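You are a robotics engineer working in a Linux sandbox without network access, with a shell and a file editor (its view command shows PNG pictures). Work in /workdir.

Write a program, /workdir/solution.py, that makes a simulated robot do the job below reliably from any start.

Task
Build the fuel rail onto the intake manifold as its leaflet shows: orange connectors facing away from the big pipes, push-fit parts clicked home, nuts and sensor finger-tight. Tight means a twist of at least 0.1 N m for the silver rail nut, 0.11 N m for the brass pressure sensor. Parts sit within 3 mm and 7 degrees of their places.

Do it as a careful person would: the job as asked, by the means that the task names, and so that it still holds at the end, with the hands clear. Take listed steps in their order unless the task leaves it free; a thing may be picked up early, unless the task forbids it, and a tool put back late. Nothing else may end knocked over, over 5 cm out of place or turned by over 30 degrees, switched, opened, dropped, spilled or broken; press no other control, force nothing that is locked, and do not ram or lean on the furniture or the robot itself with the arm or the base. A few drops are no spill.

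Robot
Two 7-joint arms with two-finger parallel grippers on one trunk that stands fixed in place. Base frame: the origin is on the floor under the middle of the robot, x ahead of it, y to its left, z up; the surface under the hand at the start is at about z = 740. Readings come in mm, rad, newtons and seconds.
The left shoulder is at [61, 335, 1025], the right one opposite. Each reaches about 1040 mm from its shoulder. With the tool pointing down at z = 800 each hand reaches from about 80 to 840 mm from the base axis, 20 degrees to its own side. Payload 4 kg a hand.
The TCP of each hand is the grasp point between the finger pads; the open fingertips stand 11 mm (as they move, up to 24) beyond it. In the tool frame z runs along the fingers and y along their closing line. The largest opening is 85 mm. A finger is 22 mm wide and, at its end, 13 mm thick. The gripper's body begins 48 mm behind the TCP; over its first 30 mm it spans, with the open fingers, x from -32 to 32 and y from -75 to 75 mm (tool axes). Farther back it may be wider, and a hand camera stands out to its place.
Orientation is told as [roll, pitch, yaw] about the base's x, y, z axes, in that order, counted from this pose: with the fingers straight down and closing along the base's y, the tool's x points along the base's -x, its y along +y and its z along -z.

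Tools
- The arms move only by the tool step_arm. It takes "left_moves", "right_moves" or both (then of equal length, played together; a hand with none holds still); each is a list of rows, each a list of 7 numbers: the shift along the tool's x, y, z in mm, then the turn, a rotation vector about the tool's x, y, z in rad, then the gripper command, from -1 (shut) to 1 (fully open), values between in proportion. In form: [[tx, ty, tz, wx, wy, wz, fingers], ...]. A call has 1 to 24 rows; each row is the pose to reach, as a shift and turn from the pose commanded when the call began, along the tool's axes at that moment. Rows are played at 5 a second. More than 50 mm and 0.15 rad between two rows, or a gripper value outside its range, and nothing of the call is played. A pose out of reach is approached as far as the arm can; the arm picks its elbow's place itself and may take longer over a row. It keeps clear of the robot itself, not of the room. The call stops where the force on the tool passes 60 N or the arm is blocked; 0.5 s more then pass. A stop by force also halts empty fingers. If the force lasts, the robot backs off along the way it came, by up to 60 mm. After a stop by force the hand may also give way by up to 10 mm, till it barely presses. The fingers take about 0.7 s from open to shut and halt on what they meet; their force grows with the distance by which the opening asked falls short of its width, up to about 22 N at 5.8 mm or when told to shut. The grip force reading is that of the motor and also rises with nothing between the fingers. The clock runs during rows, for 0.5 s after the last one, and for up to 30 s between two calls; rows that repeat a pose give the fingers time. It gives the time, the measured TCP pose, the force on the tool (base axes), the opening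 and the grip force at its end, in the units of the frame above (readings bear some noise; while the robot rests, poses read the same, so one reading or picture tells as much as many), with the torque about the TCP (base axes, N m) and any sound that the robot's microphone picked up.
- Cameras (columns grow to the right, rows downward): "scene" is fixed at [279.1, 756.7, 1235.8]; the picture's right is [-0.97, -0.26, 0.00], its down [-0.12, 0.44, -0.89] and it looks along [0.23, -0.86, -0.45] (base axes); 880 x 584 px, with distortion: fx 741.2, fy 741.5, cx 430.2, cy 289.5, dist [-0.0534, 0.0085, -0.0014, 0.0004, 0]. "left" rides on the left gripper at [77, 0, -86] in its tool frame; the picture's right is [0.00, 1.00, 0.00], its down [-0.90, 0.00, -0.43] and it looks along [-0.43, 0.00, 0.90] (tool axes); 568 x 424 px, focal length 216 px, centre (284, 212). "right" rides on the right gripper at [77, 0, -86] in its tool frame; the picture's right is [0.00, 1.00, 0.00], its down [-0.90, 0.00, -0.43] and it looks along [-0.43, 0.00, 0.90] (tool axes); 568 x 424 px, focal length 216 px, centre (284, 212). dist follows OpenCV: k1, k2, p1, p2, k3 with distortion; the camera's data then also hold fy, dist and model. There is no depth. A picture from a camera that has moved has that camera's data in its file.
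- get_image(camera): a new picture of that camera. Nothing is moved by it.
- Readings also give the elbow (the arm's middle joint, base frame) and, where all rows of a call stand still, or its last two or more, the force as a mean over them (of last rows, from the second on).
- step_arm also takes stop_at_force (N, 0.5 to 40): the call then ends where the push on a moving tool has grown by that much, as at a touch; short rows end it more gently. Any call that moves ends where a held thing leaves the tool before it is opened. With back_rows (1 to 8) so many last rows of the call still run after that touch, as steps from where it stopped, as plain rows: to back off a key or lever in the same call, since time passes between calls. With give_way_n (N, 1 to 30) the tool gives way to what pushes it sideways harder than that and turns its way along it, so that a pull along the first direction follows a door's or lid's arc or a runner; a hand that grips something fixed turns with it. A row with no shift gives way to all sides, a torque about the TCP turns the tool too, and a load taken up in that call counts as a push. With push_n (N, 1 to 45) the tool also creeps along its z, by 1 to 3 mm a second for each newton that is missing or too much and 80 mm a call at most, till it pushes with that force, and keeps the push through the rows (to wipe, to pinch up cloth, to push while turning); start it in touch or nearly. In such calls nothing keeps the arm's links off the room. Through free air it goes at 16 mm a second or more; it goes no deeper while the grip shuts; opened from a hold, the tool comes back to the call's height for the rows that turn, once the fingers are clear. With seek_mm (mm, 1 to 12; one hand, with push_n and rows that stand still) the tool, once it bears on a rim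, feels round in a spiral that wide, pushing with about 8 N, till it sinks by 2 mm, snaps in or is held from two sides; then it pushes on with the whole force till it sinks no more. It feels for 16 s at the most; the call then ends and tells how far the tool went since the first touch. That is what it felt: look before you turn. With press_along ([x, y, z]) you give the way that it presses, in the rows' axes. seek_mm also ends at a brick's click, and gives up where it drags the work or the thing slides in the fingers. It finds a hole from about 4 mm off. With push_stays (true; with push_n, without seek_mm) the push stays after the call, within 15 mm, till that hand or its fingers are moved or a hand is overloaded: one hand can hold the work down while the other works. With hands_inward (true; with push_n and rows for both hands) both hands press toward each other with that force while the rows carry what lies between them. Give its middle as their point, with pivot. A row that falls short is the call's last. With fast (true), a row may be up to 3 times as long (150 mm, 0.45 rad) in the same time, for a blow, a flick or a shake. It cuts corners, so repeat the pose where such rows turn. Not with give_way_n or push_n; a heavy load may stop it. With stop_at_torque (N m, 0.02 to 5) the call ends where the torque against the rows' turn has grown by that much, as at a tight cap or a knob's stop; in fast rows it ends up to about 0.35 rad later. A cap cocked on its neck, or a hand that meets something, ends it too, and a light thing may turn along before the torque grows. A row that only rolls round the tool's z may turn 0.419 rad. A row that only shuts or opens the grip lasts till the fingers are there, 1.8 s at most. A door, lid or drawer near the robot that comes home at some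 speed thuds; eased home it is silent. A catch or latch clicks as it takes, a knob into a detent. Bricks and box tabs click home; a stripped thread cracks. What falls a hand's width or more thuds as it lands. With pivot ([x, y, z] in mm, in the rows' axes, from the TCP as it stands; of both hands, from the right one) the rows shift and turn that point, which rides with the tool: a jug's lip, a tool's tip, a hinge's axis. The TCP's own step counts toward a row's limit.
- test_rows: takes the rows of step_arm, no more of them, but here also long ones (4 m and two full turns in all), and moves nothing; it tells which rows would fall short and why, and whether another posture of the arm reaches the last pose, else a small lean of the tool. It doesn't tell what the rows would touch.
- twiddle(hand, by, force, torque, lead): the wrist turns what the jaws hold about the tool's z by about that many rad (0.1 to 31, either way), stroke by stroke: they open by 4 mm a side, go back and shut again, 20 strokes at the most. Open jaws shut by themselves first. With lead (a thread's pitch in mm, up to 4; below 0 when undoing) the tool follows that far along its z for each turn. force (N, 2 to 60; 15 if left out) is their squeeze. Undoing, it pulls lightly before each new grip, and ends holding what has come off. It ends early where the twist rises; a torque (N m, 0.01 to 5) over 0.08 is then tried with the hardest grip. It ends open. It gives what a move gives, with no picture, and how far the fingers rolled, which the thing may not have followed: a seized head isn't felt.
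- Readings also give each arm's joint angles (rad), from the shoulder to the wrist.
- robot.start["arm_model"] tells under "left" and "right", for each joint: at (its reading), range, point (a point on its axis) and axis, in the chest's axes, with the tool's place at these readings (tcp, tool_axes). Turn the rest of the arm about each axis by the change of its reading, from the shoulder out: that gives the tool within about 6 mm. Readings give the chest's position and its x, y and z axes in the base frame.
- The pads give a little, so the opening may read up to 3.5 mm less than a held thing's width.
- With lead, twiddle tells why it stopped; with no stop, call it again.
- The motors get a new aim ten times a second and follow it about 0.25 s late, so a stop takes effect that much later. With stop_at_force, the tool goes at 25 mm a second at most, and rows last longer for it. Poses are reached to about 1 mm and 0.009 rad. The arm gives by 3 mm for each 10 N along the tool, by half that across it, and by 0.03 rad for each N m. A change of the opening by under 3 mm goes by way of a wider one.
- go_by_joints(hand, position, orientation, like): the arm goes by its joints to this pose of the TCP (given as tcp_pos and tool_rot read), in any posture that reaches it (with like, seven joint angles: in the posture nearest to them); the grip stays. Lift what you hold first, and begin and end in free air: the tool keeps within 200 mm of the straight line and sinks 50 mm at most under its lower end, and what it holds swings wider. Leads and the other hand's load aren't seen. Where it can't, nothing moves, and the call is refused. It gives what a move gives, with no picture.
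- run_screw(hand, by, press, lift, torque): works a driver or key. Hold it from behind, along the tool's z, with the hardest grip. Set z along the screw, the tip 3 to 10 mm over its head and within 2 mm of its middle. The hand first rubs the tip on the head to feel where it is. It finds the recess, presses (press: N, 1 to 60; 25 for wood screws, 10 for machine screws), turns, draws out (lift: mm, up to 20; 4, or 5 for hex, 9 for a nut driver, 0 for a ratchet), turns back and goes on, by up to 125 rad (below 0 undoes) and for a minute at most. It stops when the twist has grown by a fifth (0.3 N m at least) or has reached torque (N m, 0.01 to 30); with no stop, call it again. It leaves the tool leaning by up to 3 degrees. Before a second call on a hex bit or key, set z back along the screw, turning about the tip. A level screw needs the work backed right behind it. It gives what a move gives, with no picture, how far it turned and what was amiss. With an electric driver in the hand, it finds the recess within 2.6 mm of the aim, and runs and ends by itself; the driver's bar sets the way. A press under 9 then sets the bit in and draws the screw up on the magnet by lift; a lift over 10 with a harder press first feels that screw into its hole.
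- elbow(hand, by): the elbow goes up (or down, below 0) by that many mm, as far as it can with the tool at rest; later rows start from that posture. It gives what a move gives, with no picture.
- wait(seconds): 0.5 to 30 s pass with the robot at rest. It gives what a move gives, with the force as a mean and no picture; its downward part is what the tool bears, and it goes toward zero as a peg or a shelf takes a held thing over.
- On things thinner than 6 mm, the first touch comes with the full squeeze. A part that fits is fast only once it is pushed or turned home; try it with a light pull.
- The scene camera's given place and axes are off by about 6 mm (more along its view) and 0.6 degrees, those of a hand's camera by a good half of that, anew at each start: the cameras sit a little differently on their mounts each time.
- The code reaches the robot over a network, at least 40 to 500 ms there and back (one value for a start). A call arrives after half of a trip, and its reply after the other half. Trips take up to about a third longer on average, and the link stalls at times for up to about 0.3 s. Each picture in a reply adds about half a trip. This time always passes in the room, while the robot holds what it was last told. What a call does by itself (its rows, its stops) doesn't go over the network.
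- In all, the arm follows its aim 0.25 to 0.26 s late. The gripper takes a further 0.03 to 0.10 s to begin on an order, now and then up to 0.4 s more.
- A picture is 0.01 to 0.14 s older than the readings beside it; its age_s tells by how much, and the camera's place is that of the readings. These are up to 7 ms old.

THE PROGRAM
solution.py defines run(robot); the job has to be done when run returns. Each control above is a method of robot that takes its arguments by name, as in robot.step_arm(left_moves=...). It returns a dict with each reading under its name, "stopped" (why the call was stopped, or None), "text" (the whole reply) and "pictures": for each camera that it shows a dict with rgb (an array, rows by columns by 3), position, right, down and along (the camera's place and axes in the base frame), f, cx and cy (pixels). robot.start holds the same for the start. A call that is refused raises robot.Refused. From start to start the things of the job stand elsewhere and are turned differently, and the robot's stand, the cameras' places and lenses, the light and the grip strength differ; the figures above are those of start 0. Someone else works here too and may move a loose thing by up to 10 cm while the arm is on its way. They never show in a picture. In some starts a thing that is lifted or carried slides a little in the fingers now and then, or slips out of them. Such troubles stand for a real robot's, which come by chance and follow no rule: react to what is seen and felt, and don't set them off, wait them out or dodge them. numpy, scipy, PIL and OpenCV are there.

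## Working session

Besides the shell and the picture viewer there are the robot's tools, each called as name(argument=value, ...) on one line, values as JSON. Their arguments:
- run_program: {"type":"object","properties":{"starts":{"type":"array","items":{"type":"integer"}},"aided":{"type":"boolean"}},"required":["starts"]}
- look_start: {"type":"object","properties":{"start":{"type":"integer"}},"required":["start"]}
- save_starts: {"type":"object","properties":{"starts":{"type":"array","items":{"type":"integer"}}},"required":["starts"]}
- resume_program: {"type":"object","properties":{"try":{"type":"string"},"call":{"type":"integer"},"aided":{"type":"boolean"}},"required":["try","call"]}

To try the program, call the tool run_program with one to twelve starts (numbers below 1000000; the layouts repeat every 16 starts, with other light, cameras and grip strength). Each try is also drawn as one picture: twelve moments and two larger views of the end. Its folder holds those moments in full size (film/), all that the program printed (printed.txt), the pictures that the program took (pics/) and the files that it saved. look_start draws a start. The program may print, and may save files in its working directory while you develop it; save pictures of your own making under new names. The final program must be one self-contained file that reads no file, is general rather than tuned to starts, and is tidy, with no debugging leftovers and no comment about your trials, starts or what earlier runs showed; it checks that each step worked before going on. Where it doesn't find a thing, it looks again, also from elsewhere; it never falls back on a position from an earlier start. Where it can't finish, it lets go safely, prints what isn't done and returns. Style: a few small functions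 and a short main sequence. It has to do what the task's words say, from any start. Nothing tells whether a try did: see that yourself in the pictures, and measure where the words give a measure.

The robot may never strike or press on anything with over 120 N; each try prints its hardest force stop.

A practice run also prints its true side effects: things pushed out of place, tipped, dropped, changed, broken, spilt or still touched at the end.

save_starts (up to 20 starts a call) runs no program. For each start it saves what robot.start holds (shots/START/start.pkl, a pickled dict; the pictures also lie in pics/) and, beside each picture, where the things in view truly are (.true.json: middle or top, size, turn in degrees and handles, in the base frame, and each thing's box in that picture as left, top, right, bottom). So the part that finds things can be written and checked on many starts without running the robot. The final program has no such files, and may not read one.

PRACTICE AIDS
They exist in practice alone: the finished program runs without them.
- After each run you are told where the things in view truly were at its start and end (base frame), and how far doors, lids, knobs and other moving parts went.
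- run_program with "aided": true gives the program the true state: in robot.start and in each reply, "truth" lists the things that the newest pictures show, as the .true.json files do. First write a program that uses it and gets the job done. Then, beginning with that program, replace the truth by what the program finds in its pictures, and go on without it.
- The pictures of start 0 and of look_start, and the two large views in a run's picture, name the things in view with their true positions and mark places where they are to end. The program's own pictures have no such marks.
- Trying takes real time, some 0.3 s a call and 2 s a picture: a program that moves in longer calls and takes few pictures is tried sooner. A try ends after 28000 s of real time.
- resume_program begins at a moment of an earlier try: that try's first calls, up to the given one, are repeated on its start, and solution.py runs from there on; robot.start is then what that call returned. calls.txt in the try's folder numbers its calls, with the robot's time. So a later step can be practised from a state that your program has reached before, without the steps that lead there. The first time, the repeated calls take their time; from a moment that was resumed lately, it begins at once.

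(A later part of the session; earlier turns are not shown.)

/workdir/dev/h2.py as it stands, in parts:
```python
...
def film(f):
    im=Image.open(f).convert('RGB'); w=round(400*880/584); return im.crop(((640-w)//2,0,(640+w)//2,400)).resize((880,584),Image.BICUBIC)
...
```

run_program(starts=[96,97,98,99,100,101,102,103,104,105,106,107])

```text
start 96: the program ran to its end; ended at 1572 s after 572 calls; force stops 0; side effects: none; picture: runs/031_start96/film.png
truly, at the start (base frame, mm): intake manifold middle [550.0, 0.0, 803.0], turned -90.0 degrees; fuel rail middle [643.0, 3.0, 778.0], turned -90.0 degrees; injector grommet middle [381.0, 195.0, 747.0], turned 130.0 degrees; injector grommet middle [358.0, -10.0, 747.0], turned -179.0 degrees; injector grommet middle [431.0, -205.0, 747.0], turned 174.0 degrees; injector grommet middle [435.0, 254.0, 747.0], turned 137.0 degrees; rail spacer middle [362.0, -83.0, 760.0], turned -148.0 degrees; rail spacer middle [480.0, -284.0, 760.0], turned -66.0 degrees; brass pressure sensor middle [330.0, -221.0, 760.0], turned 144.0 degrees; red pulse damper middle [368.0, 144.0, 757.0], turned -89.0 degrees; fuel injector middle [360.0, 92.0, 748.0], turned 178.0 degrees; fuel injector middle [495.0, 239.0, 748.0], turned -167.0 degrees; fuel injector middle [322.0, 183.0, 748.0], turned -150.0 degrees; fuel injector middle [699.0, 7.0, 748.0], turned 0.0 degrees; silver rail nut middle [380.0, -201.0, 745.0], turned 9.0 degrees; yellow dust cap middle [478.0, -6.0, 749.0], turned 65.0 degrees
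truly, at the end (base frame, mm): intake manifold middle [550.0, 0.0, 803.0], turned -90.0 degrees; fuel rail middle [543.0, 0.0, 845.0], turned -90.0 degrees; injector grommet middle [524.0, 48.0, 768.0], turned -162.0 degrees; injector grommet middle [525.0, -48.0, 768.0], turned -166.0 degrees; injector grommet middle [526.0, -144.0, 768.0], turned 134.0 degrees; injector grommet middle [523.0, 144.0, 768.0], turned 140.0 degrees; rail spacer middle [559.0, 96.0, 825.0], turned -135.0 degrees; brass pressure sensor middle [525.0, -35.0, 872.0], turned -176.0 degrees; red pulse damper middle [525.0, 40.0, 868.0], turned -72.0 degrees; fuel injector middle [518.0, -144.0, 792.0], turned -90.0 degrees; fuel injector middle [516.0, 144.0, 792.0], turned -89.0 degrees; fuel injector middle [517.0, -48.0, 792.0], turned -88.0 degrees; fuel injector middle [517.0, 48.0, 792.0], turned -88.0 degrees; silver rail nut middle [558.0, 96.0, 855.0], turned -16.0 degrees; yellow dust cap middle [524.0, 152.0, 864.0], turned -48.0 degrees; yellow dust cap middle [526.0, -152.0, 865.0], turned -174.0 degrees

start 97: the program ran to its end; ended at 1774 s after 633 calls; force stops 0; side effects: none; picture: runs/031_start97/film.png
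truly, at the start (base frame, mm): intake manifold middle [482.0, 152.0, 803.0], turned -90.0 degrees; fuel rail middle [593.0, 153.0, 778.0], turned -90.0 degrees; injector grommet middle [321.0, 224.0, 747.0], turned 59.0 degrees; injector grommet middle [296.0, 167.0, 747.0], turned 128.0 degrees; injector grommet middle [319.0, -9.0, 751.0], turned -169.0 degrees; injector grommet middle [481.0, -61.0, 747.0], turned -80.0 degrees; rail spacer middle [366.0, -56.0, 760.0], turned -111.0 degrees; rail spacer middle [298.0, 354.0, 760.0], turned -10.0 degrees; brass pressure sensor middle [302.0, 395.0, 760.0], turned -173.0 degrees; red pulse damper middle [317.0, 18.0, 760.0], turned -1.0 degrees; fuel injector middle [367.0, 400.0, 748.0], turned -172.0 degrees; fuel injector middle [303.0, 285.0, 748.0], turned -103.0 degrees; fuel injector middle [405.0, 240.0, 782.0], turned -160.0 degrees; fuel injector middle [412.0, 126.0, 748.0], turned 14.0 degrees; silver rail nut middle [443.0, -59.0, 745.0], turned -140.0 degrees; yellow dust cap middle [305.0, 62.0, 747.0], turned -166.0 degrees
truly, at the end (base frame, mm): intake manifold middle [482.0, 153.0, 803.0], turned -90.0 degrees; fuel rail middle [474.0, 153.0, 845.0], turned -90.0 degrees; injector grommet middle [457.0, 297.0, 768.0], turned 14.0 degrees; injector grommet middle [456.0, 201.0, 768.0], turned 111.0 degrees; injector grommet middle [456.0, 104.0, 768.0], turned 68.0 degrees; injector grommet middle [457.0, 8.0, 768.0], turned 177.0 degrees; rail spacer middle [490.0, 249.0, 825.0], turned -82.0 degrees; rail spacer middle [490.0, 57.0, 825.0], turned -70.0 degrees; brass pressure sensor middle [456.0, 118.0, 872.0], turned 88.0 degrees; red pulse damper middle [456.0, 193.0, 868.0],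 turned 167.0 degrees; fuel injector middle [449.0, 201.0, 792.0], turned -91.0 degrees; fuel injector middle [449.0, 297.0, 792.0], turned -91.0 degrees; fuel injector middle [449.0, 9.0, 792.0], turned -91.0 degrees; fuel injector middle [449.0, 105.0, 792.0], turned -91.0 degrees; yellow dust cap middle [456.0, 1.0, 865.0], turned 136.0 degrees; silver rail nut middle [490.0, 57.0, 855.0], turned -97.0 degrees

start 98: the program ran to its end; ended at 1892 s after 773 calls; force stops 0; side effects: none; picture: runs/031_start98/film.png
truly, at the start (base frame, mm): intake manifold middle [487.0, -1.0, 803.0], turned -90.0 degrees; fuel rail middle [618.0, 30.0, 766.0], turned 99.0 degrees; injector grommet middle [275.0, 194.0, 747.0], turned -7.0 degrees; injector grommet middle [286.0, 76.0, 747.0], turned -175.0 degrees; injector grommet middle [295.0, 118.0, 747.0], turned 153.0 degrees; injector grommet middle [263.0, 264.0, 747.0], turned -78.0 degrees; rail spacer middle [336.0, 136.0, 760.0], turned 66.0 degrees; rail spacer middle [282.0, -198.0, 760.0], turned -95.0 degrees; brass pressure sensor middle [374.0, -165.0, 760.0], turned 127.0 degrees; red pulse damper middle [272.0, 135.0, 757.0], turned 47.0 degrees; fuel injector middle [346.0, 239.0, 748.0], turned 37.0 degrees; fuel injector middle [426.0, 254.0, 754.0], turned -16.0 degrees; fuel injector middle [445.0, 221.0, 748.0], turned 177.0 degrees; fuel injector middle [315.0, -37.0, 748.0], turned 21.0 degrees; silver rail nut middle [324.0, -168.0, 745.0], turned 17.0 degrees; yellow dust cap middle [441.0, -248.0, 749.0], turned -28.0 degrees
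truly, at the end (base frame, mm): intake manifold middle [486.0, -1.0, 803.0], turned -90.0 degrees; fuel rail middle [479.0, -1.0, 845.0], turned -90.0 degrees; injector grommet middle [460.0, -48.0, 768.0], turned -69.0 degrees; injector grommet middle [461.0, 143.0, 768.0], turned 107.0 degrees; injector grommet middle [460.0, -144.0, 768.0], turned 22.0 degrees; injector grommet middle [461.0, 47.0, 768.0], turned -158.0 degrees; rail spacer middle [496.0, 94.0, 825.0], turned -45.0 degrees; brass pressure sensor middle [461.0, -36.0, 872.0], turned 79.0 degrees; red pulse damper middle [461.0, 39.0, 868.0], turned 17.0 degrees; fuel injector middle [454.0, 143.0, 792.0], turned -91.0 degrees; fuel injector middle [453.0, -49.0, 792.0], turned -91.0 degrees; fuel injector middle [452.0, -145.0, 792.0], turned -91.0 degrees; fuel injector middle [453.0, 47.0, 792.0], turned -92.0 degrees; yellow dust cap middle [460.0, -153.0, 865.0], turned -27.0 degrees; silver rail nut middle [495.0, 95.0, 855.0], turned 123.0 degrees; yellow dust cap middle [462.0, 151.0, 865.0], turned -41.0 degrees
Setback: the injector found no way in. Looking again.

start 99: the program ran to its end; ended at 1484 s after 703 calls; force stops 0; side effects: none; picture: runs/031_start99/film.png
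truly, at the start (base frame, mm): intake manifold middle [582.0, 103.0, 803.0], turned -90.0 degrees; fuel rail middle [706.0, 136.0, 766.0], turned 92.0 degrees; injector grommet middle [364.0, 353.0, 747.0], turned -40.0 degrees; injector grommet middle [459.0, 365.0, 747.0], turned 95.0 degrees; injector grommet middle [389.0, 134.0, 747.0], turned -170.0 degrees; injector grommet middle [557.0, 333.0, 748.0], turned 153.0 degrees; rail spacer middle [576.0, -112.0, 760.0], turned -164.0 degrees; rail spacer middle [533.0, -143.0, 760.0], turned 29.0 degrees; brass pressure sensor middle [415.0, -138.0, 760.0], turned -135.0 degrees; red pulse damper middle [455.0, -68.0, 757.0], turned 54.0 degrees; fuel injector middle [442.0, 293.0, 748.0], turned -4.0 degrees; fuel injector middle [408.0, 47.0, 748.0], turned 166.0 degrees; fuel injector middle [362.0, 203.0, 748.0], turned -89.0 degrees; fuel injector middle [536.0, 309.0, 748.0], turned 104.0 degrees; silver rail nut middle [653.0, 96.0, 745.0], turned -36.0 degrees; yellow dust cap middle [401.0, -25.0, 749.0], turned -22.0 degrees
truly, at the end (base frame, mm): intake manifold middle [582.0, 103.0, 803.0], turned -90.0 degrees; fuel rail middle [739.0, 158.0, 777.0], turned 90.0 degrees; injector grommet middle [556.0, -42.0, 768.0], turned -56.0 degrees; injector grommet middle [556.0, 55.0, 768.0], turned 47.0 degrees; injector grommet middle [556.0, 151.0, 768.0], turned -43.0 degrees; rail spacer middle [591.0, 6.0, 825.0], turned 151.0 degrees; rail spacer middle [590.0, 198.0, 825.0], turned 43.0 degrees; brass pressure sensor middle [415.0, -138.0, 760.0], turned -135.0 degrees; red pulse damper middle [455.0, -68.0, 757.0], turned 54.0 degrees; fuel injector middle [549.0, 247.0, 792.0], turned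 -91.0 degrees; fuel injector middle [549.0, -41.0, 792.0], turned -90.0 degrees; fuel injector middle [549.0, 151.0, 792.0], turned -90.0 degrees; fuel injector middle [549.0, 55.0, 792.0], turned -89.0 degrees; silver rail nut middle [653.0, 96.0, 745.0], turned -36.0 degrees; yellow dust cap middle [401.0, -25.0, 749.0], turned -22.0 degrees; silver rail nut middle [365.0, -173.0, 745.0], turned 10.0 degrees
Setback: no rail lies where one was seen. Looking again.
Setback: the rail slipped out. Looking again.
Setback: the left hand did not get through: stopped in row 9 (left hand): the held thing left the tool; the commanded pose is now the measured one. Looking again.
Setback: there is no way to move the rail. Looking again.
Setback: there is no way to move the rail. Looking again.
Setback: there is no way to move the rail. Looking again.
Setback: there is no way to move the rail. Looking again.
Stopped: there is no way to move the rail. Not fitted: rail, nut, nut, damper, sensor, cap, cap

start 100: the program ran to its end; ended at 2139 s after 786 calls; force stops 0; side effects: none; picture: runs/031_start100/film.png
truly, at the start (base frame, mm): intake manifold middle [594.0, 85.0, 803.0], turned -91.0 degrees; fuel rail middle [696.0, 128.0, 766.0], turned 89.0 degrees; injector grommet middle [381.0, 223.0, 747.0], turned -32.0 degrees; injector grommet middle [470.0, 329.0, 747.0], turned 147.0 degrees; injector grommet middle [431.0, 3.0, 747.0], turned 109.0 degrees; injector grommet middle [398.0, 179.0, 747.0], turned -178.0 degrees; rail spacer middle [391.0, 48.0, 760.0], turned -134.0 degrees; rail spacer middle [498.0, -84.0, 760.0], turned -124.0 degrees; brass pressure sensor middle [379.0, 4.0, 760.0], turned 58.0 degrees; red pulse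 damper middle [404.0, -99.0, 756.0], turned 110.0 degrees; fuel injector middle [432.0, 122.0, 748.0], turned -113.0 degrees; fuel injector middle [668.0, 357.0, 748.0], turned 2.0 degrees; fuel injector middle [570.0, 342.0, 748.0], turned -88.0 degrees; fuel injector middle [438.0, 234.0, 751.0], turned -32.0 degrees; silver rail nut middle [451.0, -88.0, 745.0], turned 25.0 degrees; yellow dust cap middle [442.0, 197.0, 747.0], turned 163.0 degrees
truly, at the end (base frame, mm): intake manifold middle [594.0, 85.0, 803.0], turned -91.0 degrees; fuel rail middle [585.0, 86.0, 845.0], turned -91.0 degrees; injector grommet middle [567.0, 38.0, 768.0], turned -44.0 degrees; injector grommet middle [569.0, 134.0, 768.0], turned -154.0 degrees; injector grommet middle [571.0, 230.0, 768.0], turned 172.0 degrees; rail spacer middle [603.0, 180.0, 825.0], turned -112.0 degrees; brass pressure sensor middle [567.0, 51.0, 872.0], turned 75.0 degrees; red pulse damper middle [568.0, 126.0, 868.0], turned 48.0 degrees; fuel injector middle [561.0, 134.0, 792.0], turned -92.0 degrees; fuel injector middle [564.0, 230.0, 792.0], turned -92.0 degrees; fuel injector middle [557.0, -58.0, 792.0], turned -90.0 degrees; fuel injector middle [559.0, 38.0, 792.0], turned -92.0 degrees; silver rail nut middle [604.0, 181.0, 855.0], turned 42.0 degrees; yellow dust cap middle [564.0, -66.0, 865.0], turned -167.0 degrees; silver rail nut middle [599.0, -11.0, 855.0], turned -72.0 degrees; yellow dust cap middle [571.0, 238.0, 865.0], turned -140.0 degrees
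Setback: the right hand did not get through: stopped in row 1 (right hand): the held thing left the tool; the commanded pose is now the measured one. Looking again.
Setback: no nut lies where one was seen. Looking again.

start 101: the program ran to its end; ended at 2154 s after 750 calls; force stops 0; side effects: none; picture: runs/031_start101/film.png
truly, at the start (base frame, mm): intake manifold middle [532.0, 52.0, 803.0], turned -90.0 degrees; fuel rail middle [643.0, 53.0, 778.0], turned -90.0 degrees; injector grommet middle [315.0, 176.0, 747.0], turned -155.0 degrees; injector grommet middle [478.0, 302.0, 747.0], turned -100.0 degrees; injector grommet middle [331.0, 35.0, 747.0], turned 65.0 degrees; injector grommet middle [347.0, -167.0, 747.0], turned -51.0 degrees; rail spacer middle [334.0, -123.0, 760.0], turned -100.0 degrees; rail spacer middle [381.0, 131.0, 760.0], turned -60.0 degrees; brass pressure sensor middle [409.0, -80.0, 760.0], turned -116.0 degrees; red pulse damper middle [375.0, 192.0, 757.0], turned 110.0 degrees; fuel injector middle [362.0, 303.0, 748.0], turned 58.0 degrees; fuel injector middle [345.0, 287.0, 748.0], turned -145.0 degrees; fuel injector middle [607.0, 299.0, 748.0], turned -124.0 degrees; fuel injector middle [367.0, -19.0, 748.0], turned -80.0 degrees; silver rail nut middle [406.0, -158.0, 745.0], turned 55.0 degrees; yellow dust cap middle [512.0, -158.0, 749.0], turned 1.0 degrees
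truly, at the end (base frame, mm): intake manifold middle [532.0, 53.0, 803.0], turned -90.0 degrees; fuel rail middle [523.0, 52.0, 845.0], turned -90.0 degrees; injector grommet middle [505.0, -91.0, 768.0], turned 165.0 degrees; injector grommet middle [506.0, 101.0, 768.0], turned -90.0 degrees; injector grommet middle [506.0, 5.0, 768.0], turned 83.0 degrees; injector grommet middle [506.0, 196.0, 768.0], turned 3.0 degrees; rail spacer middle [539.0, 148.0, 825.0], turned -93.0 degrees; brass pressure sensor middle [505.0, 17.0, 872.0], turned -141.0 degrees; red pulse damper middle [506.0, 92.0, 868.0], turned 0.0 degrees; fuel injector middle [498.0, 5.0, 792.0], turned -89.0 degrees; fuel injector middle [498.0, -91.0, 792.0], turned -91.0 degrees; fuel injector middle [499.0, 197.0, 792.0], turned -91.0 degrees; fuel injector middle [499.0, 101.0, 792.0], turned -90.0 degrees; yellow dust cap middle [505.0, -100.0, 865.0], turned 71.0 degrees; silver rail nut middle [540.0, -43.0, 855.0], turned 96.0 degrees; yellow dust cap middle [506.0, 205.0, 866.0], turned -165.0 degrees
Setback: the injector is not home. Looking again.
Setback: stopped in row 7 (right hand): the held thing left the tool; the commanded pose is now the measured one. Looking again.

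start 102: the program ran to its end; ended at 1919 s after 684 calls; force stops 0; side effects: none; picture: runs/031_start102/film.png
truly, at the start (base frame, mm): intake manifold middle [529.0, 57.0, 803.0], turned 83.0 degrees; fuel rail middle [643.0, 53.0, 778.0], turned -90.0 degrees; injector grommet middle [600.0, 279.0, 747.0], turned 150.0 degrees; injector grommet middle [322.0, 59.0, 747.0], turned -39.0 degrees; injector grommet middle [388.0, 62.0, 747.0], turned 77.0 degrees; injector grommet middle [492.0, -195.0, 747.0], turned -127.0 degrees; rail spacer middle [352.0, -134.0, 760.0], turned 139.0 degrees; rail spacer middle [335.0, -64.0, 760.0], turned -71.0 degrees; brass pressure sensor middle [400.0, -130.0, 760.0], turned 151.0 degrees; red pulse damper middle [325.0, 99.0, 756.0], turned -46.0 degrees; fuel injector middle [351.0, 275.0, 748.0], turned 68.0 degrees; fuel injector middle [366.0, 324.0, 748.0], turned 97.0 degrees; fuel injector middle [315.0, 137.0, 748.0], turned -101.0 degrees; fuel injector middle [382.0, 135.0, 748.0], turned 53.0 degrees; silver rail nut middle [366.0, 0.0, 745.0], turned 98.0 degrees; yellow dust cap middle [708.0, -23.0, 749.0], turned 15.0 degrees
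truly, at the end (base frame, mm): intake manifold middle [528.0, 57.0, 803.0], turned 83.0 degrees; fuel rail middle [536.0, 56.0, 845.0], turned 83.0 degrees; injector grommet middle [571.0, 197.0, 768.0], turned 158.0 degrees; injector grommet middle [559.0, 101.0, 768.0], turned 85.0 degrees; injector grommet middle [537.0, -89.0, 768.0], turned -164.0 degrees; rail spacer middle [509.0, -38.0, 825.0], turned 154.0 degrees; rail spacer middle [531.0, 153.0, 825.0], turned -40.0 degrees; brass pressure sensor middle [557.0, 89.0, 872.0], turned -152.0 degrees; red pulse damper middle [549.0, 14.0, 868.0], turned -79.0 degrees; fuel injector middle [567.0, 101.0, 792.0], turned 84.0 degrees; fuel injector middle [578.0, 196.0, 792.0], turned 81.0 degrees; fuel injector middle [544.0, -90.0, 792.0], turned 84.0 degrees; fuel injector middle [556.0, 5.0, 792.0], turned 83.0 degrees; silver rail nut middle [531.0, 153.0, 855.0], turned 112.0 degrees; yellow dust cap middle [571.0, 205.0, 865.0], turned 7.0 degrees; red relief spring middle [375.0, 455.0, 761.0], turned -90.0 degrees
Setback: no injector lies where one was seen. Looking again.

start 103: the program ran to its end; ended at 2194 s after 818 calls; force stops 0; side effects: none; picture: runs/031_start103/film.png
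truly, at the start (base frame, mm): intake manifold middle [595.0, -34.0, 803.0], turned -92.0 degrees; fuel rail middle [693.0, -47.0, 778.0], turned -90.0 degrees; injector grommet middle [377.0, -109.0, 747.0], turned -55.0 degrees; injector grommet middle [381.0, -231.0, 747.0], turned 45.0 degrees; injector grommet middle [604.0, 177.0, 747.0], turned 169.0 degrees; injector grommet middle [513.0, -193.0, 747.0], turned -21.0 degrees; rail spacer middle [461.0, 17.0, 760.0], turned 141.0 degrees; rail spacer middle [376.0, -23.0, 760.0], turned 170.0 degrees; brass pressure sensor middle [378.0, 113.0, 760.0], turned -6.0 degrees; red pulse damper middle [436.0, -35.0, 757.0], turned -142.0 degrees; fuel injector middle [390.0, 14.0, 748.0], turned 74.0 degrees; fuel injector middle [444.0, -185.0, 748.0], turned -17.0 degrees; fuel injector middle [403.0, 239.0, 748.0], turned 44.0 degrees; fuel injector middle [414.0, 88.0, 751.0], turned 165.0 degrees; silver rail nut middle [379.0, 80.0, 745.0], turned 75.0 degrees; yellow dust cap middle [440.0, -265.0, 749.0], turned -119.0 degrees
truly, at the end (base frame, mm): intake manifold middle [595.0, -34.0, 803.0], turned -92.0 degrees; fuel rail middle [587.0, -34.0, 845.0], turned -92.0 degrees; injector grommet middle [568.0, -81.0, 768.0], turned -104.0 degrees; injector grommet middle [564.0, -177.0, 768.0], turned 52.0 degrees; injector grommet middle [574.0, 111.0, 768.0], turned -163.0 degrees; injector grommet middle [571.0, 14.0, 768.0], turned 9.0 degrees; rail spacer middle [600.0, -130.0, 825.0], turned 162.0 degrees; brass pressure sensor middle [569.0, -68.0, 872.0], turned -47.0 degrees; red pulse damper middle [571.0, 7.0, 868.0], turned 171.0 degrees; fuel injector middle [560.0, -81.0, 792.0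], turned -93.0 degrees; fuel injector middle [566.0, 111.0, 792.0], turned -93.0 degrees; fuel injector middle [557.0, -177.0, 792.0], turned -91.0 degrees; fuel injector middle [563.0, 15.0, 792.0], turned -93.0 degrees; silver rail nut middle [606.0, 62.0, 855.0], turned 101.0 degrees; yellow dust cap middle [565.0, -185.0, 865.0], turned -130.0 degrees; silver rail nut middle [600.0, -130.0, 855.0], turned -97.0 degrees
Setback: the left hand did not get through: stopped in row 18 (left hand): the held thing left the tool; the commanded pose is now the measured one. Looking again.
Setback: the injector is not home. Looking again.

start 104: the program ran to its end; ended at 2326 s after 853 calls; force stops 0; side effects: none; picture: runs/031_start104/film.png
truly, at the start (base frame, mm): intake manifold middle [491.0, 52.0, 803.0], turned 92.0 degrees; fuel rail middle [593.0, 103.0, 778.0], turned -90.0 degrees; injector grommet middle [525.0, 296.0, 747.0], turned 46.0 degrees; injector grommet middle [411.0, 114.0, 747.0], turned 134.0 degrees; injector grommet middle [275.0, 282.0, 747.0], turned -45.0 degrees; injector grommet middle [336.0, -10.0, 747.0], turned -70.0 degrees; rail spacer middle [325.0, 230.0, 760.0], turned -144.0 degrees; rail spacer middle [510.0, 335.0, 760.0], turned 105.0 degrees; brass pressure sensor middle [267.0, 53.0, 760.0], turned -138.0 degrees; red pulse damper middle [419.0, 225.0, 755.0], turned 54.0 degrees; fuel injector middle [269.0, 121.0, 748.0], turned -91.0 degrees; fuel injector middle [307.0, 331.0, 748.0], turned 105.0 degrees; fuel injector middle [379.0, 334.0, 748.0], turned 40.0 degrees; fuel injector middle [306.0, 136.0, 748.0], turned -116.0 degrees; silver rail nut middle [657.0, 5.0, 745.0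], turned 160.0 degrees; yellow dust cap middle [342.0, -135.0, 749.0], turned -12.0 degrees
truly, at the end (base frame, mm): intake manifold middle [491.0, 52.0, 803.0], turned 92.0 degrees; fuel rail middle [499.0, 52.0, 845.0], turned 92.0 degrees; injector grommet middle [518.0, 4.0, 768.0], turned 38.0 degrees; injector grommet middle [513.0, 196.0, 768.0], turned 146.0 degrees; injector grommet middle [521.0, -91.0, 768.0], turned 18.0 degrees; injector grommet middle [516.0, 100.0, 768.0], turned -39.0 degrees; rail spacer middle [486.0, -45.0, 825.0], turned -173.0 degrees; rail spacer middle [480.0, 147.0, 825.0], turned 106.0 degrees; brass pressure sensor middle [516.0, 87.0, 872.0], turned -160.0 degrees; red pulse damper middle [518.0, 12.0, 868.0], turned 2.0 degrees; fuel injector middle [528.0, -91.0, 792.0], turned 90.0 degrees; fuel injector middle [520.0, 197.0, 792.0], turned 91.0 degrees; fuel injector middle [523.0, 101.0, 792.0], turned 90.0 degrees; fuel injector middle [526.0, 5.0, 792.0], turned 91.0 degrees; silver rail nut middle [480.0, 148.0, 855.0], turned 177.0 degrees; yellow dust cap middle [512.0, 204.0, 865.0], turned 21.0 degrees
Setback: the right hand did not get through: stopped in row 17 (right hand): the held thing left the tool; the commanded pose is now the measured one. Looking again.
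Setback: the injector is not home. Looking again.

start 105: the program ran to its end; ended at 2319 s after 991 calls; force stops 0; side effects: none; picture: runs/031_start105/film.png
truly, at the start (base frame, mm): intake manifold middle [546.0, 43.0, 803.0], turned -89.0 degrees; fuel rail middle [643.0, 53.0, 778.0], turned -90.0 degrees; injector grommet middle [562.0, 256.0, 747.0], turned 96.0 degrees; injector grommet middle [590.0, 308.0, 747.0], turned 36.0 degrees; injector grommet middle [373.0, 122.0, 747.0], turned -70.0 degrees; injector grommet middle [382.0, -41.0, 747.0], turned -131.0 degrees; rail spacer middle [420.0, 295.0, 760.0], turned -172.0 degrees; rail spacer middle [427.0, -99.0, 760.0], turned -176.0 degrees; brass pressure sensor middle [363.0, 193.0, 760.0], turned -8.0 degrees; red pulse damper middle [374.0, 41.0, 759.0], turned 178.0 degrees; fuel injector middle [324.0, 253.0, 748.0], turned 116.0 degrees; fuel injector middle [465.0, 294.0, 748.0], turned -3.0 degrees; fuel injector middle [401.0, 51.0, 748.0], turned -142.0 degrees; fuel injector middle [485.0, 48.0, 749.0], turned 0.0 degrees; silver rail nut middle [339.0, -23.0, 745.0], turned 148.0 degrees; yellow dust cap middle [311.0, 193.0, 749.0], turned -6.0 degrees
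truly, at the end (base frame, mm): intake manifold middle [546.0, 43.0, 803.0], turned -89.0 degrees; fuel rail middle [538.0, 43.0, 845.0], turned -89.0 degrees; injector grommet middle [518.0, 187.0, 768.0], turned 125.0 degrees; injector grommet middle [522.0, -5.0, 768.0], turned 9.0 degrees; injector grommet middle [523.0, -102.0, 768.0], turned -93.0 degrees; injector grommet middle [519.0, 91.0, 768.0], turned -52.0 degrees; rail spacer middle [556.0, -53.0, 825.0], turned 155.0 degrees; rail spacer middle [551.0, 140.0, 825.0], turned -148.0 degrees; brass pressure sensor middle [521.0, 7.0, 872.0], turned -58.0 degrees; red pulse damper middle [520.0, 82.0, 868.0], turned -89.0 degrees; fuel injector middle [512.0, 91.0, 792.0], turned -89.0 degrees; fuel injector middle [515.0, -101.0, 792.0], turned -89.0 degrees; fuel injector middle [510.0, 187.0, 792.0], turned -89.0 degrees; fuel injector middle [513.0, -5.0, 792.0], turned -89.0 degrees; yellow dust cap middle [517.0, 194.0, 865.0], turned -15.0 degrees; silver rail nut middle [556.0, -53.0, 855.0], turned 31.0 degrees
Setback: the fingers met something beside the injector. Looking again.
Setback: the injector is not home. Looking again.
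Setback: the injector is not home. Looking again.
Setback: the damper found no way in. Looking again.

start 106: the program ran to its end; ended at 1937 s after 755 calls; force stops 0; side effects: none; picture: runs/031_start106/film.png
truly, at the start (base frame, mm): intake manifold middle [590.0, -2.0, 803.0], turned -88.0 degrees; fuel rail middle [693.0, 3.0, 778.0], turned -90.0 degrees; injector grommet middle [512.0, -20.0, 747.0], turned 159.0 degrees; injector grommet middle [586.0, 247.0, 747.0], turned 141.0 degrees; injector grommet middle [514.0, 65.0, 747.0], turned 5.0 degrees; injector grommet middle [402.0, -179.0, 747.0], turned -153.0 degrees; rail spacer middle [446.0, 241.0, 760.0], turned -73.0 degrees; rail spacer middle [370.0, 224.0, 760.0], turned -123.0 degrees; brass pressure sensor middle [465.0, -199.0, 760.0], turned -90.0 degrees; red pulse damper middle [437.0, -131.0, 757.0], turned 167.0 degrees; fuel injector middle [540.0, 82.0, 755.0], turned 72.0 degrees; fuel injector middle [401.0, -26.0, 748.0], turned 90.0 degrees; fuel injector middle [483.0, 308.0, 748.0], turned 132.0 degrees; fuel injector middle [389.0, 80.0, 748.0], turned 125.0 degrees; silver rail nut middle [438.0, 20.0, 745.0], turned 161.0 degrees; yellow dust cap middle [510.0, -163.0, 749.0], turned 116.0 degrees
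truly, at the end (base frame, mm): intake manifold middle [590.0, -2.0, 803.0], turned -88.0 degrees; fuel rail middle [581.0, -3.0, 845.0], turned -88.0 degrees; injector grommet middle [565.0, -51.0, 768.0], turned -52.0 degrees; injector grommet middle [562.0, 44.0, 768.0], turned 172.0 degrees; injector grommet middle [559.0, 141.0, 768.0], turned -25.0 degrees; injector grommet middle [569.0, -147.0, 768.0], turned -158.0 degrees; rail spacer middle [595.0, 94.0, 825.0], turned -84.0 degrees; rail spacer middle [600.0, -98.0, 825.0], turned -158.0 degrees; brass pressure sensor middle [565.0, -39.0, 872.0], turned -116.0 degrees; red pulse damper middle [562.0, 36.0, 868.0], turned 151.0 degrees; fuel injector middle [555.0, 44.0, 792.0], turned -86.0 degrees; fuel injector middle [561.0, -147.0, 792.0], turned -89.0 degrees; fuel injector middle [551.0, 141.0, 792.0], turned -88.0 degrees; fuel injector middle [558.0, -51.0, 792.0], turned -92.0 degrees; silver rail nut middle [594.0, 94.0, 855.0], turned 165.0 degrees; yellow dust cap middle [558.0, 148.0, 865.0], turned 108.0 degrees
Setback: the fingers did not shut on the grommet. Looking again.
Setback: the injector is not home. Looking again.

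start 107: the program ran to its end; ended at 2011 s after 677 calls; force stops 0; side effects: none; picture: runs/031_start107/film.png
truly, at the start (base frame, mm): intake manifold middle [532.0, 102.0, 803.0], turned -90.0 degrees; fuel rail middle [686.0, 55.0, 766.0], turned -91.0 degrees; injector grommet middle [342.0, 257.0, 747.0], turned -100.0 degrees; injector grommet middle [633.0, 301.0, 747.0], turned 128.0 degrees; injector grommet middle [339.0, 25.0, 747.0], turned 175.0 degrees; injector grommet middle [349.0, 214.0, 747.0], turned 69.0 degrees; rail spacer middle [485.0, -124.0, 760.0], turned -134.0 degrees; rail spacer middle [596.0, -118.0, 760.0], turned 136.0 degrees; brass pressure sensor middle [406.0, 11.0, 760.0], turned -42.0 degrees; red pulse damper middle [407.0, -63.0, 757.0], turned -123.0 degrees; fuel injector middle [329.0, 126.0, 748.0], turned -127.0 degrees; fuel injector middle [414.0, 351.0, 748.0], turned -69.0 degrees; fuel injector middle [322.0, -47.0, 748.0], turned -66.0 degrees; fuel injector middle [457.0, 27.0, 782.0], turned -176.0 degrees; silver rail nut middle [391.0, -129.0, 745.0], turned -107.0 degrees; yellow dust cap middle [385.0, 60.0, 749.0], turned 39.0 degrees
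truly, at the end (base frame, mm): intake manifold middle [531.0, 102.0, 803.0], turned -90.0 degrees; fuel rail middle [524.0, 102.0, 845.0], turned -90.0 degrees; injector grommet middle [505.0, 54.0, 768.0], turned -176.0 degrees; injector grommet middle [506.0, 246.0, 768.0], turned 113.0 degrees; injector grommet middle [505.0, 150.0, 768.0], turned -113.0 degrees; injector grommet middle [505.0, -42.0, 768.0], turned 33.0 degrees; rail spacer middle [540.0, 198.0, 825.0], turned -97.0 degrees; rail spacer middle [539.0, 6.0, 825.0], turned 85.0 degrees; brass pressure sensor middle [506.0, 67.0, 872.0], turned -95.0 degrees; red pulse damper middle [506.0, 142.0, 868.0], turned -93.0 degrees; fuel injector middle [498.0, -42.0, 792.0], turned -90.0 degrees; fuel injector middle [498.0, 150.0, 792.0], turned -91.0 degrees; fuel injector middle [498.0, 246.0, 792.0], turned -91.0 degrees; fuel injector middle [498.0, 54.0, 792.0], turned -91.0 degrees; silver rail nut middle [540.0, 198.0, 855.0], turned -81.0 degrees; yellow dust cap middle [506.0, -50.0, 865.0], turned 44.0 degrees
Setback: the fingers met something beside the injector. Looking again.
```

```bash
cd /workdir; ls runs/031_start96/film; python3 -c "
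from PIL import Image
import glob
for f in sorted(glob.glob('runs/031_start96/film/*'))[-3:]+['runs/031_start96/film.png']: print(f,Image.open(f).size)"; ls runs/031_start96/pics | tail -4
```

```text
00_0s.png
01_41s.png
02_79s.png
03_151s.png
04_216s.png
05_300s.png
06_490s.png
07_686s.png
08_911s.png
09_1109s.png
10_1321s.png
11_1572s.png
runs/031_start96/film/09_1109s.png (640, 400)
runs/031_start96/film/10_1321s.png (640, 400)
runs/031_start96/film/11_1572s.png (640, 400)
runs/031_start96/film.png (1280, 1000)
620_right.json
620_right.png
626_right.json
626_right.png
```

View /workdir/runs/031_start99/film.png

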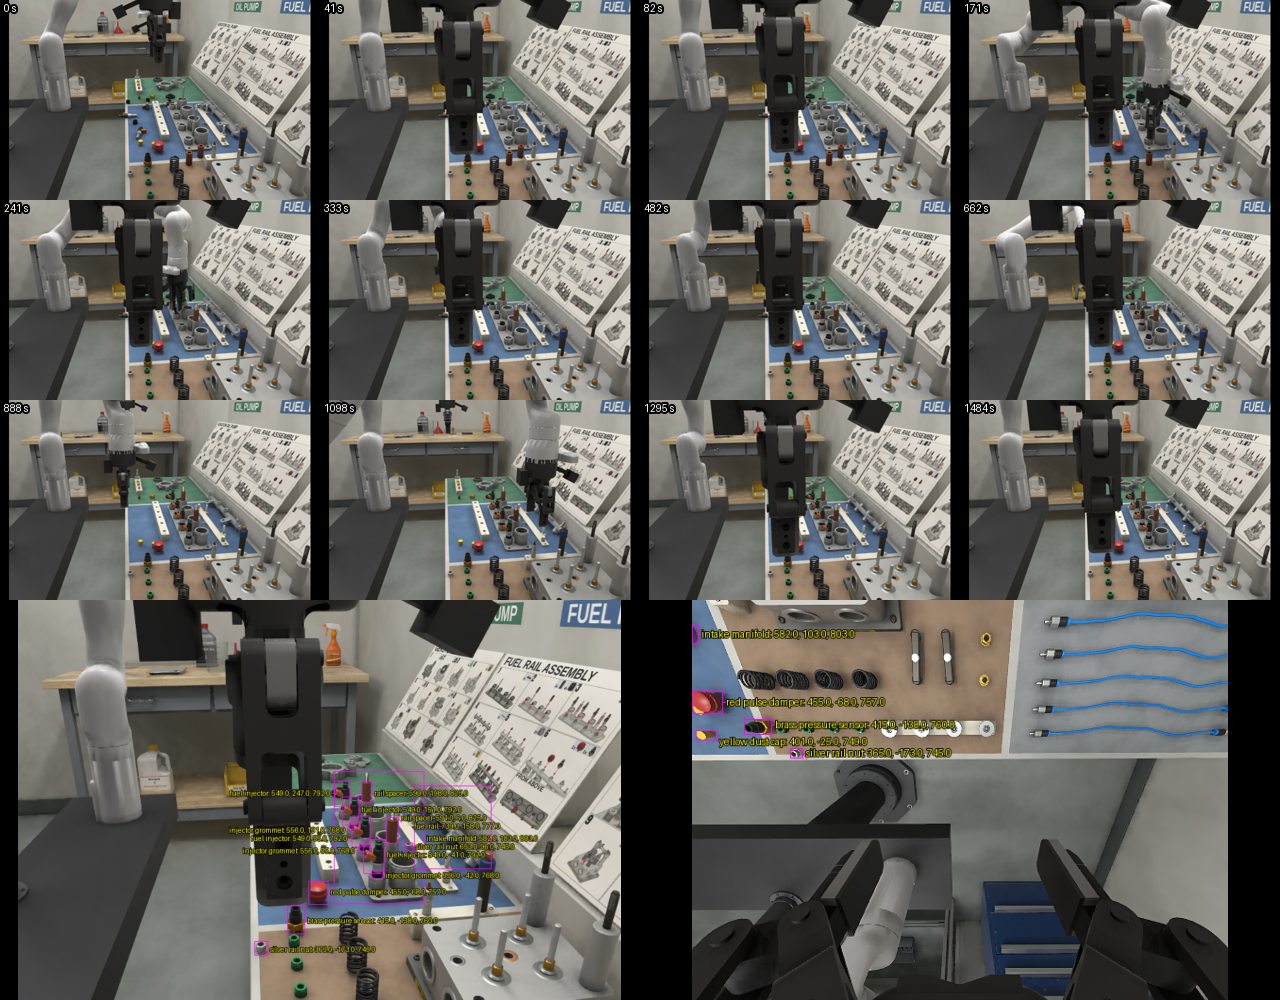

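```bash
cd /workdir && cat > dev/ends.py <<'EOF'
import sys,glob,cv2,numpy as np
run=sys.argv[1]; ims=[]
for s in sys.argv[2:]:
    d='/workdir/runs/%s_start%s'%(run,s)
    f=sorted(glob.glob(d+'/pics/*.png'),key=lambda f:int(f.split('/')[-1].split('_')[0]))
    a=cv2.imread(d+'/film.png')[600:,:640]; b=cv2.imread(sorted(glob.glob(d+'/film/*.png'))[-1])
    c=cv2.resize(cv2.imread(f[-1]),(536,400)); e=cv2.resize(cv2.imread(f[-3]),(536,400))
    b=cv2.resize(b[130:330,230:530],(600,400),interpolation=cv2.INTER_CUBIC)
    im=np.hstack([b,e,c]); cv2.putText(im,s,(5,25),0,0.9,(0,255,255),2); ims.append(im)
cv2.imwrite('/workdir/pics/ends_%s.png'%sys.argv[2],np.vstack(ims))
EOF
python3 dev/ends.py 031 96 97 98 100; python3 dev/ends.py 031 101 102 103 104; python3 dev/ends.py 031 105 106 107
```

```text
(no output)
```

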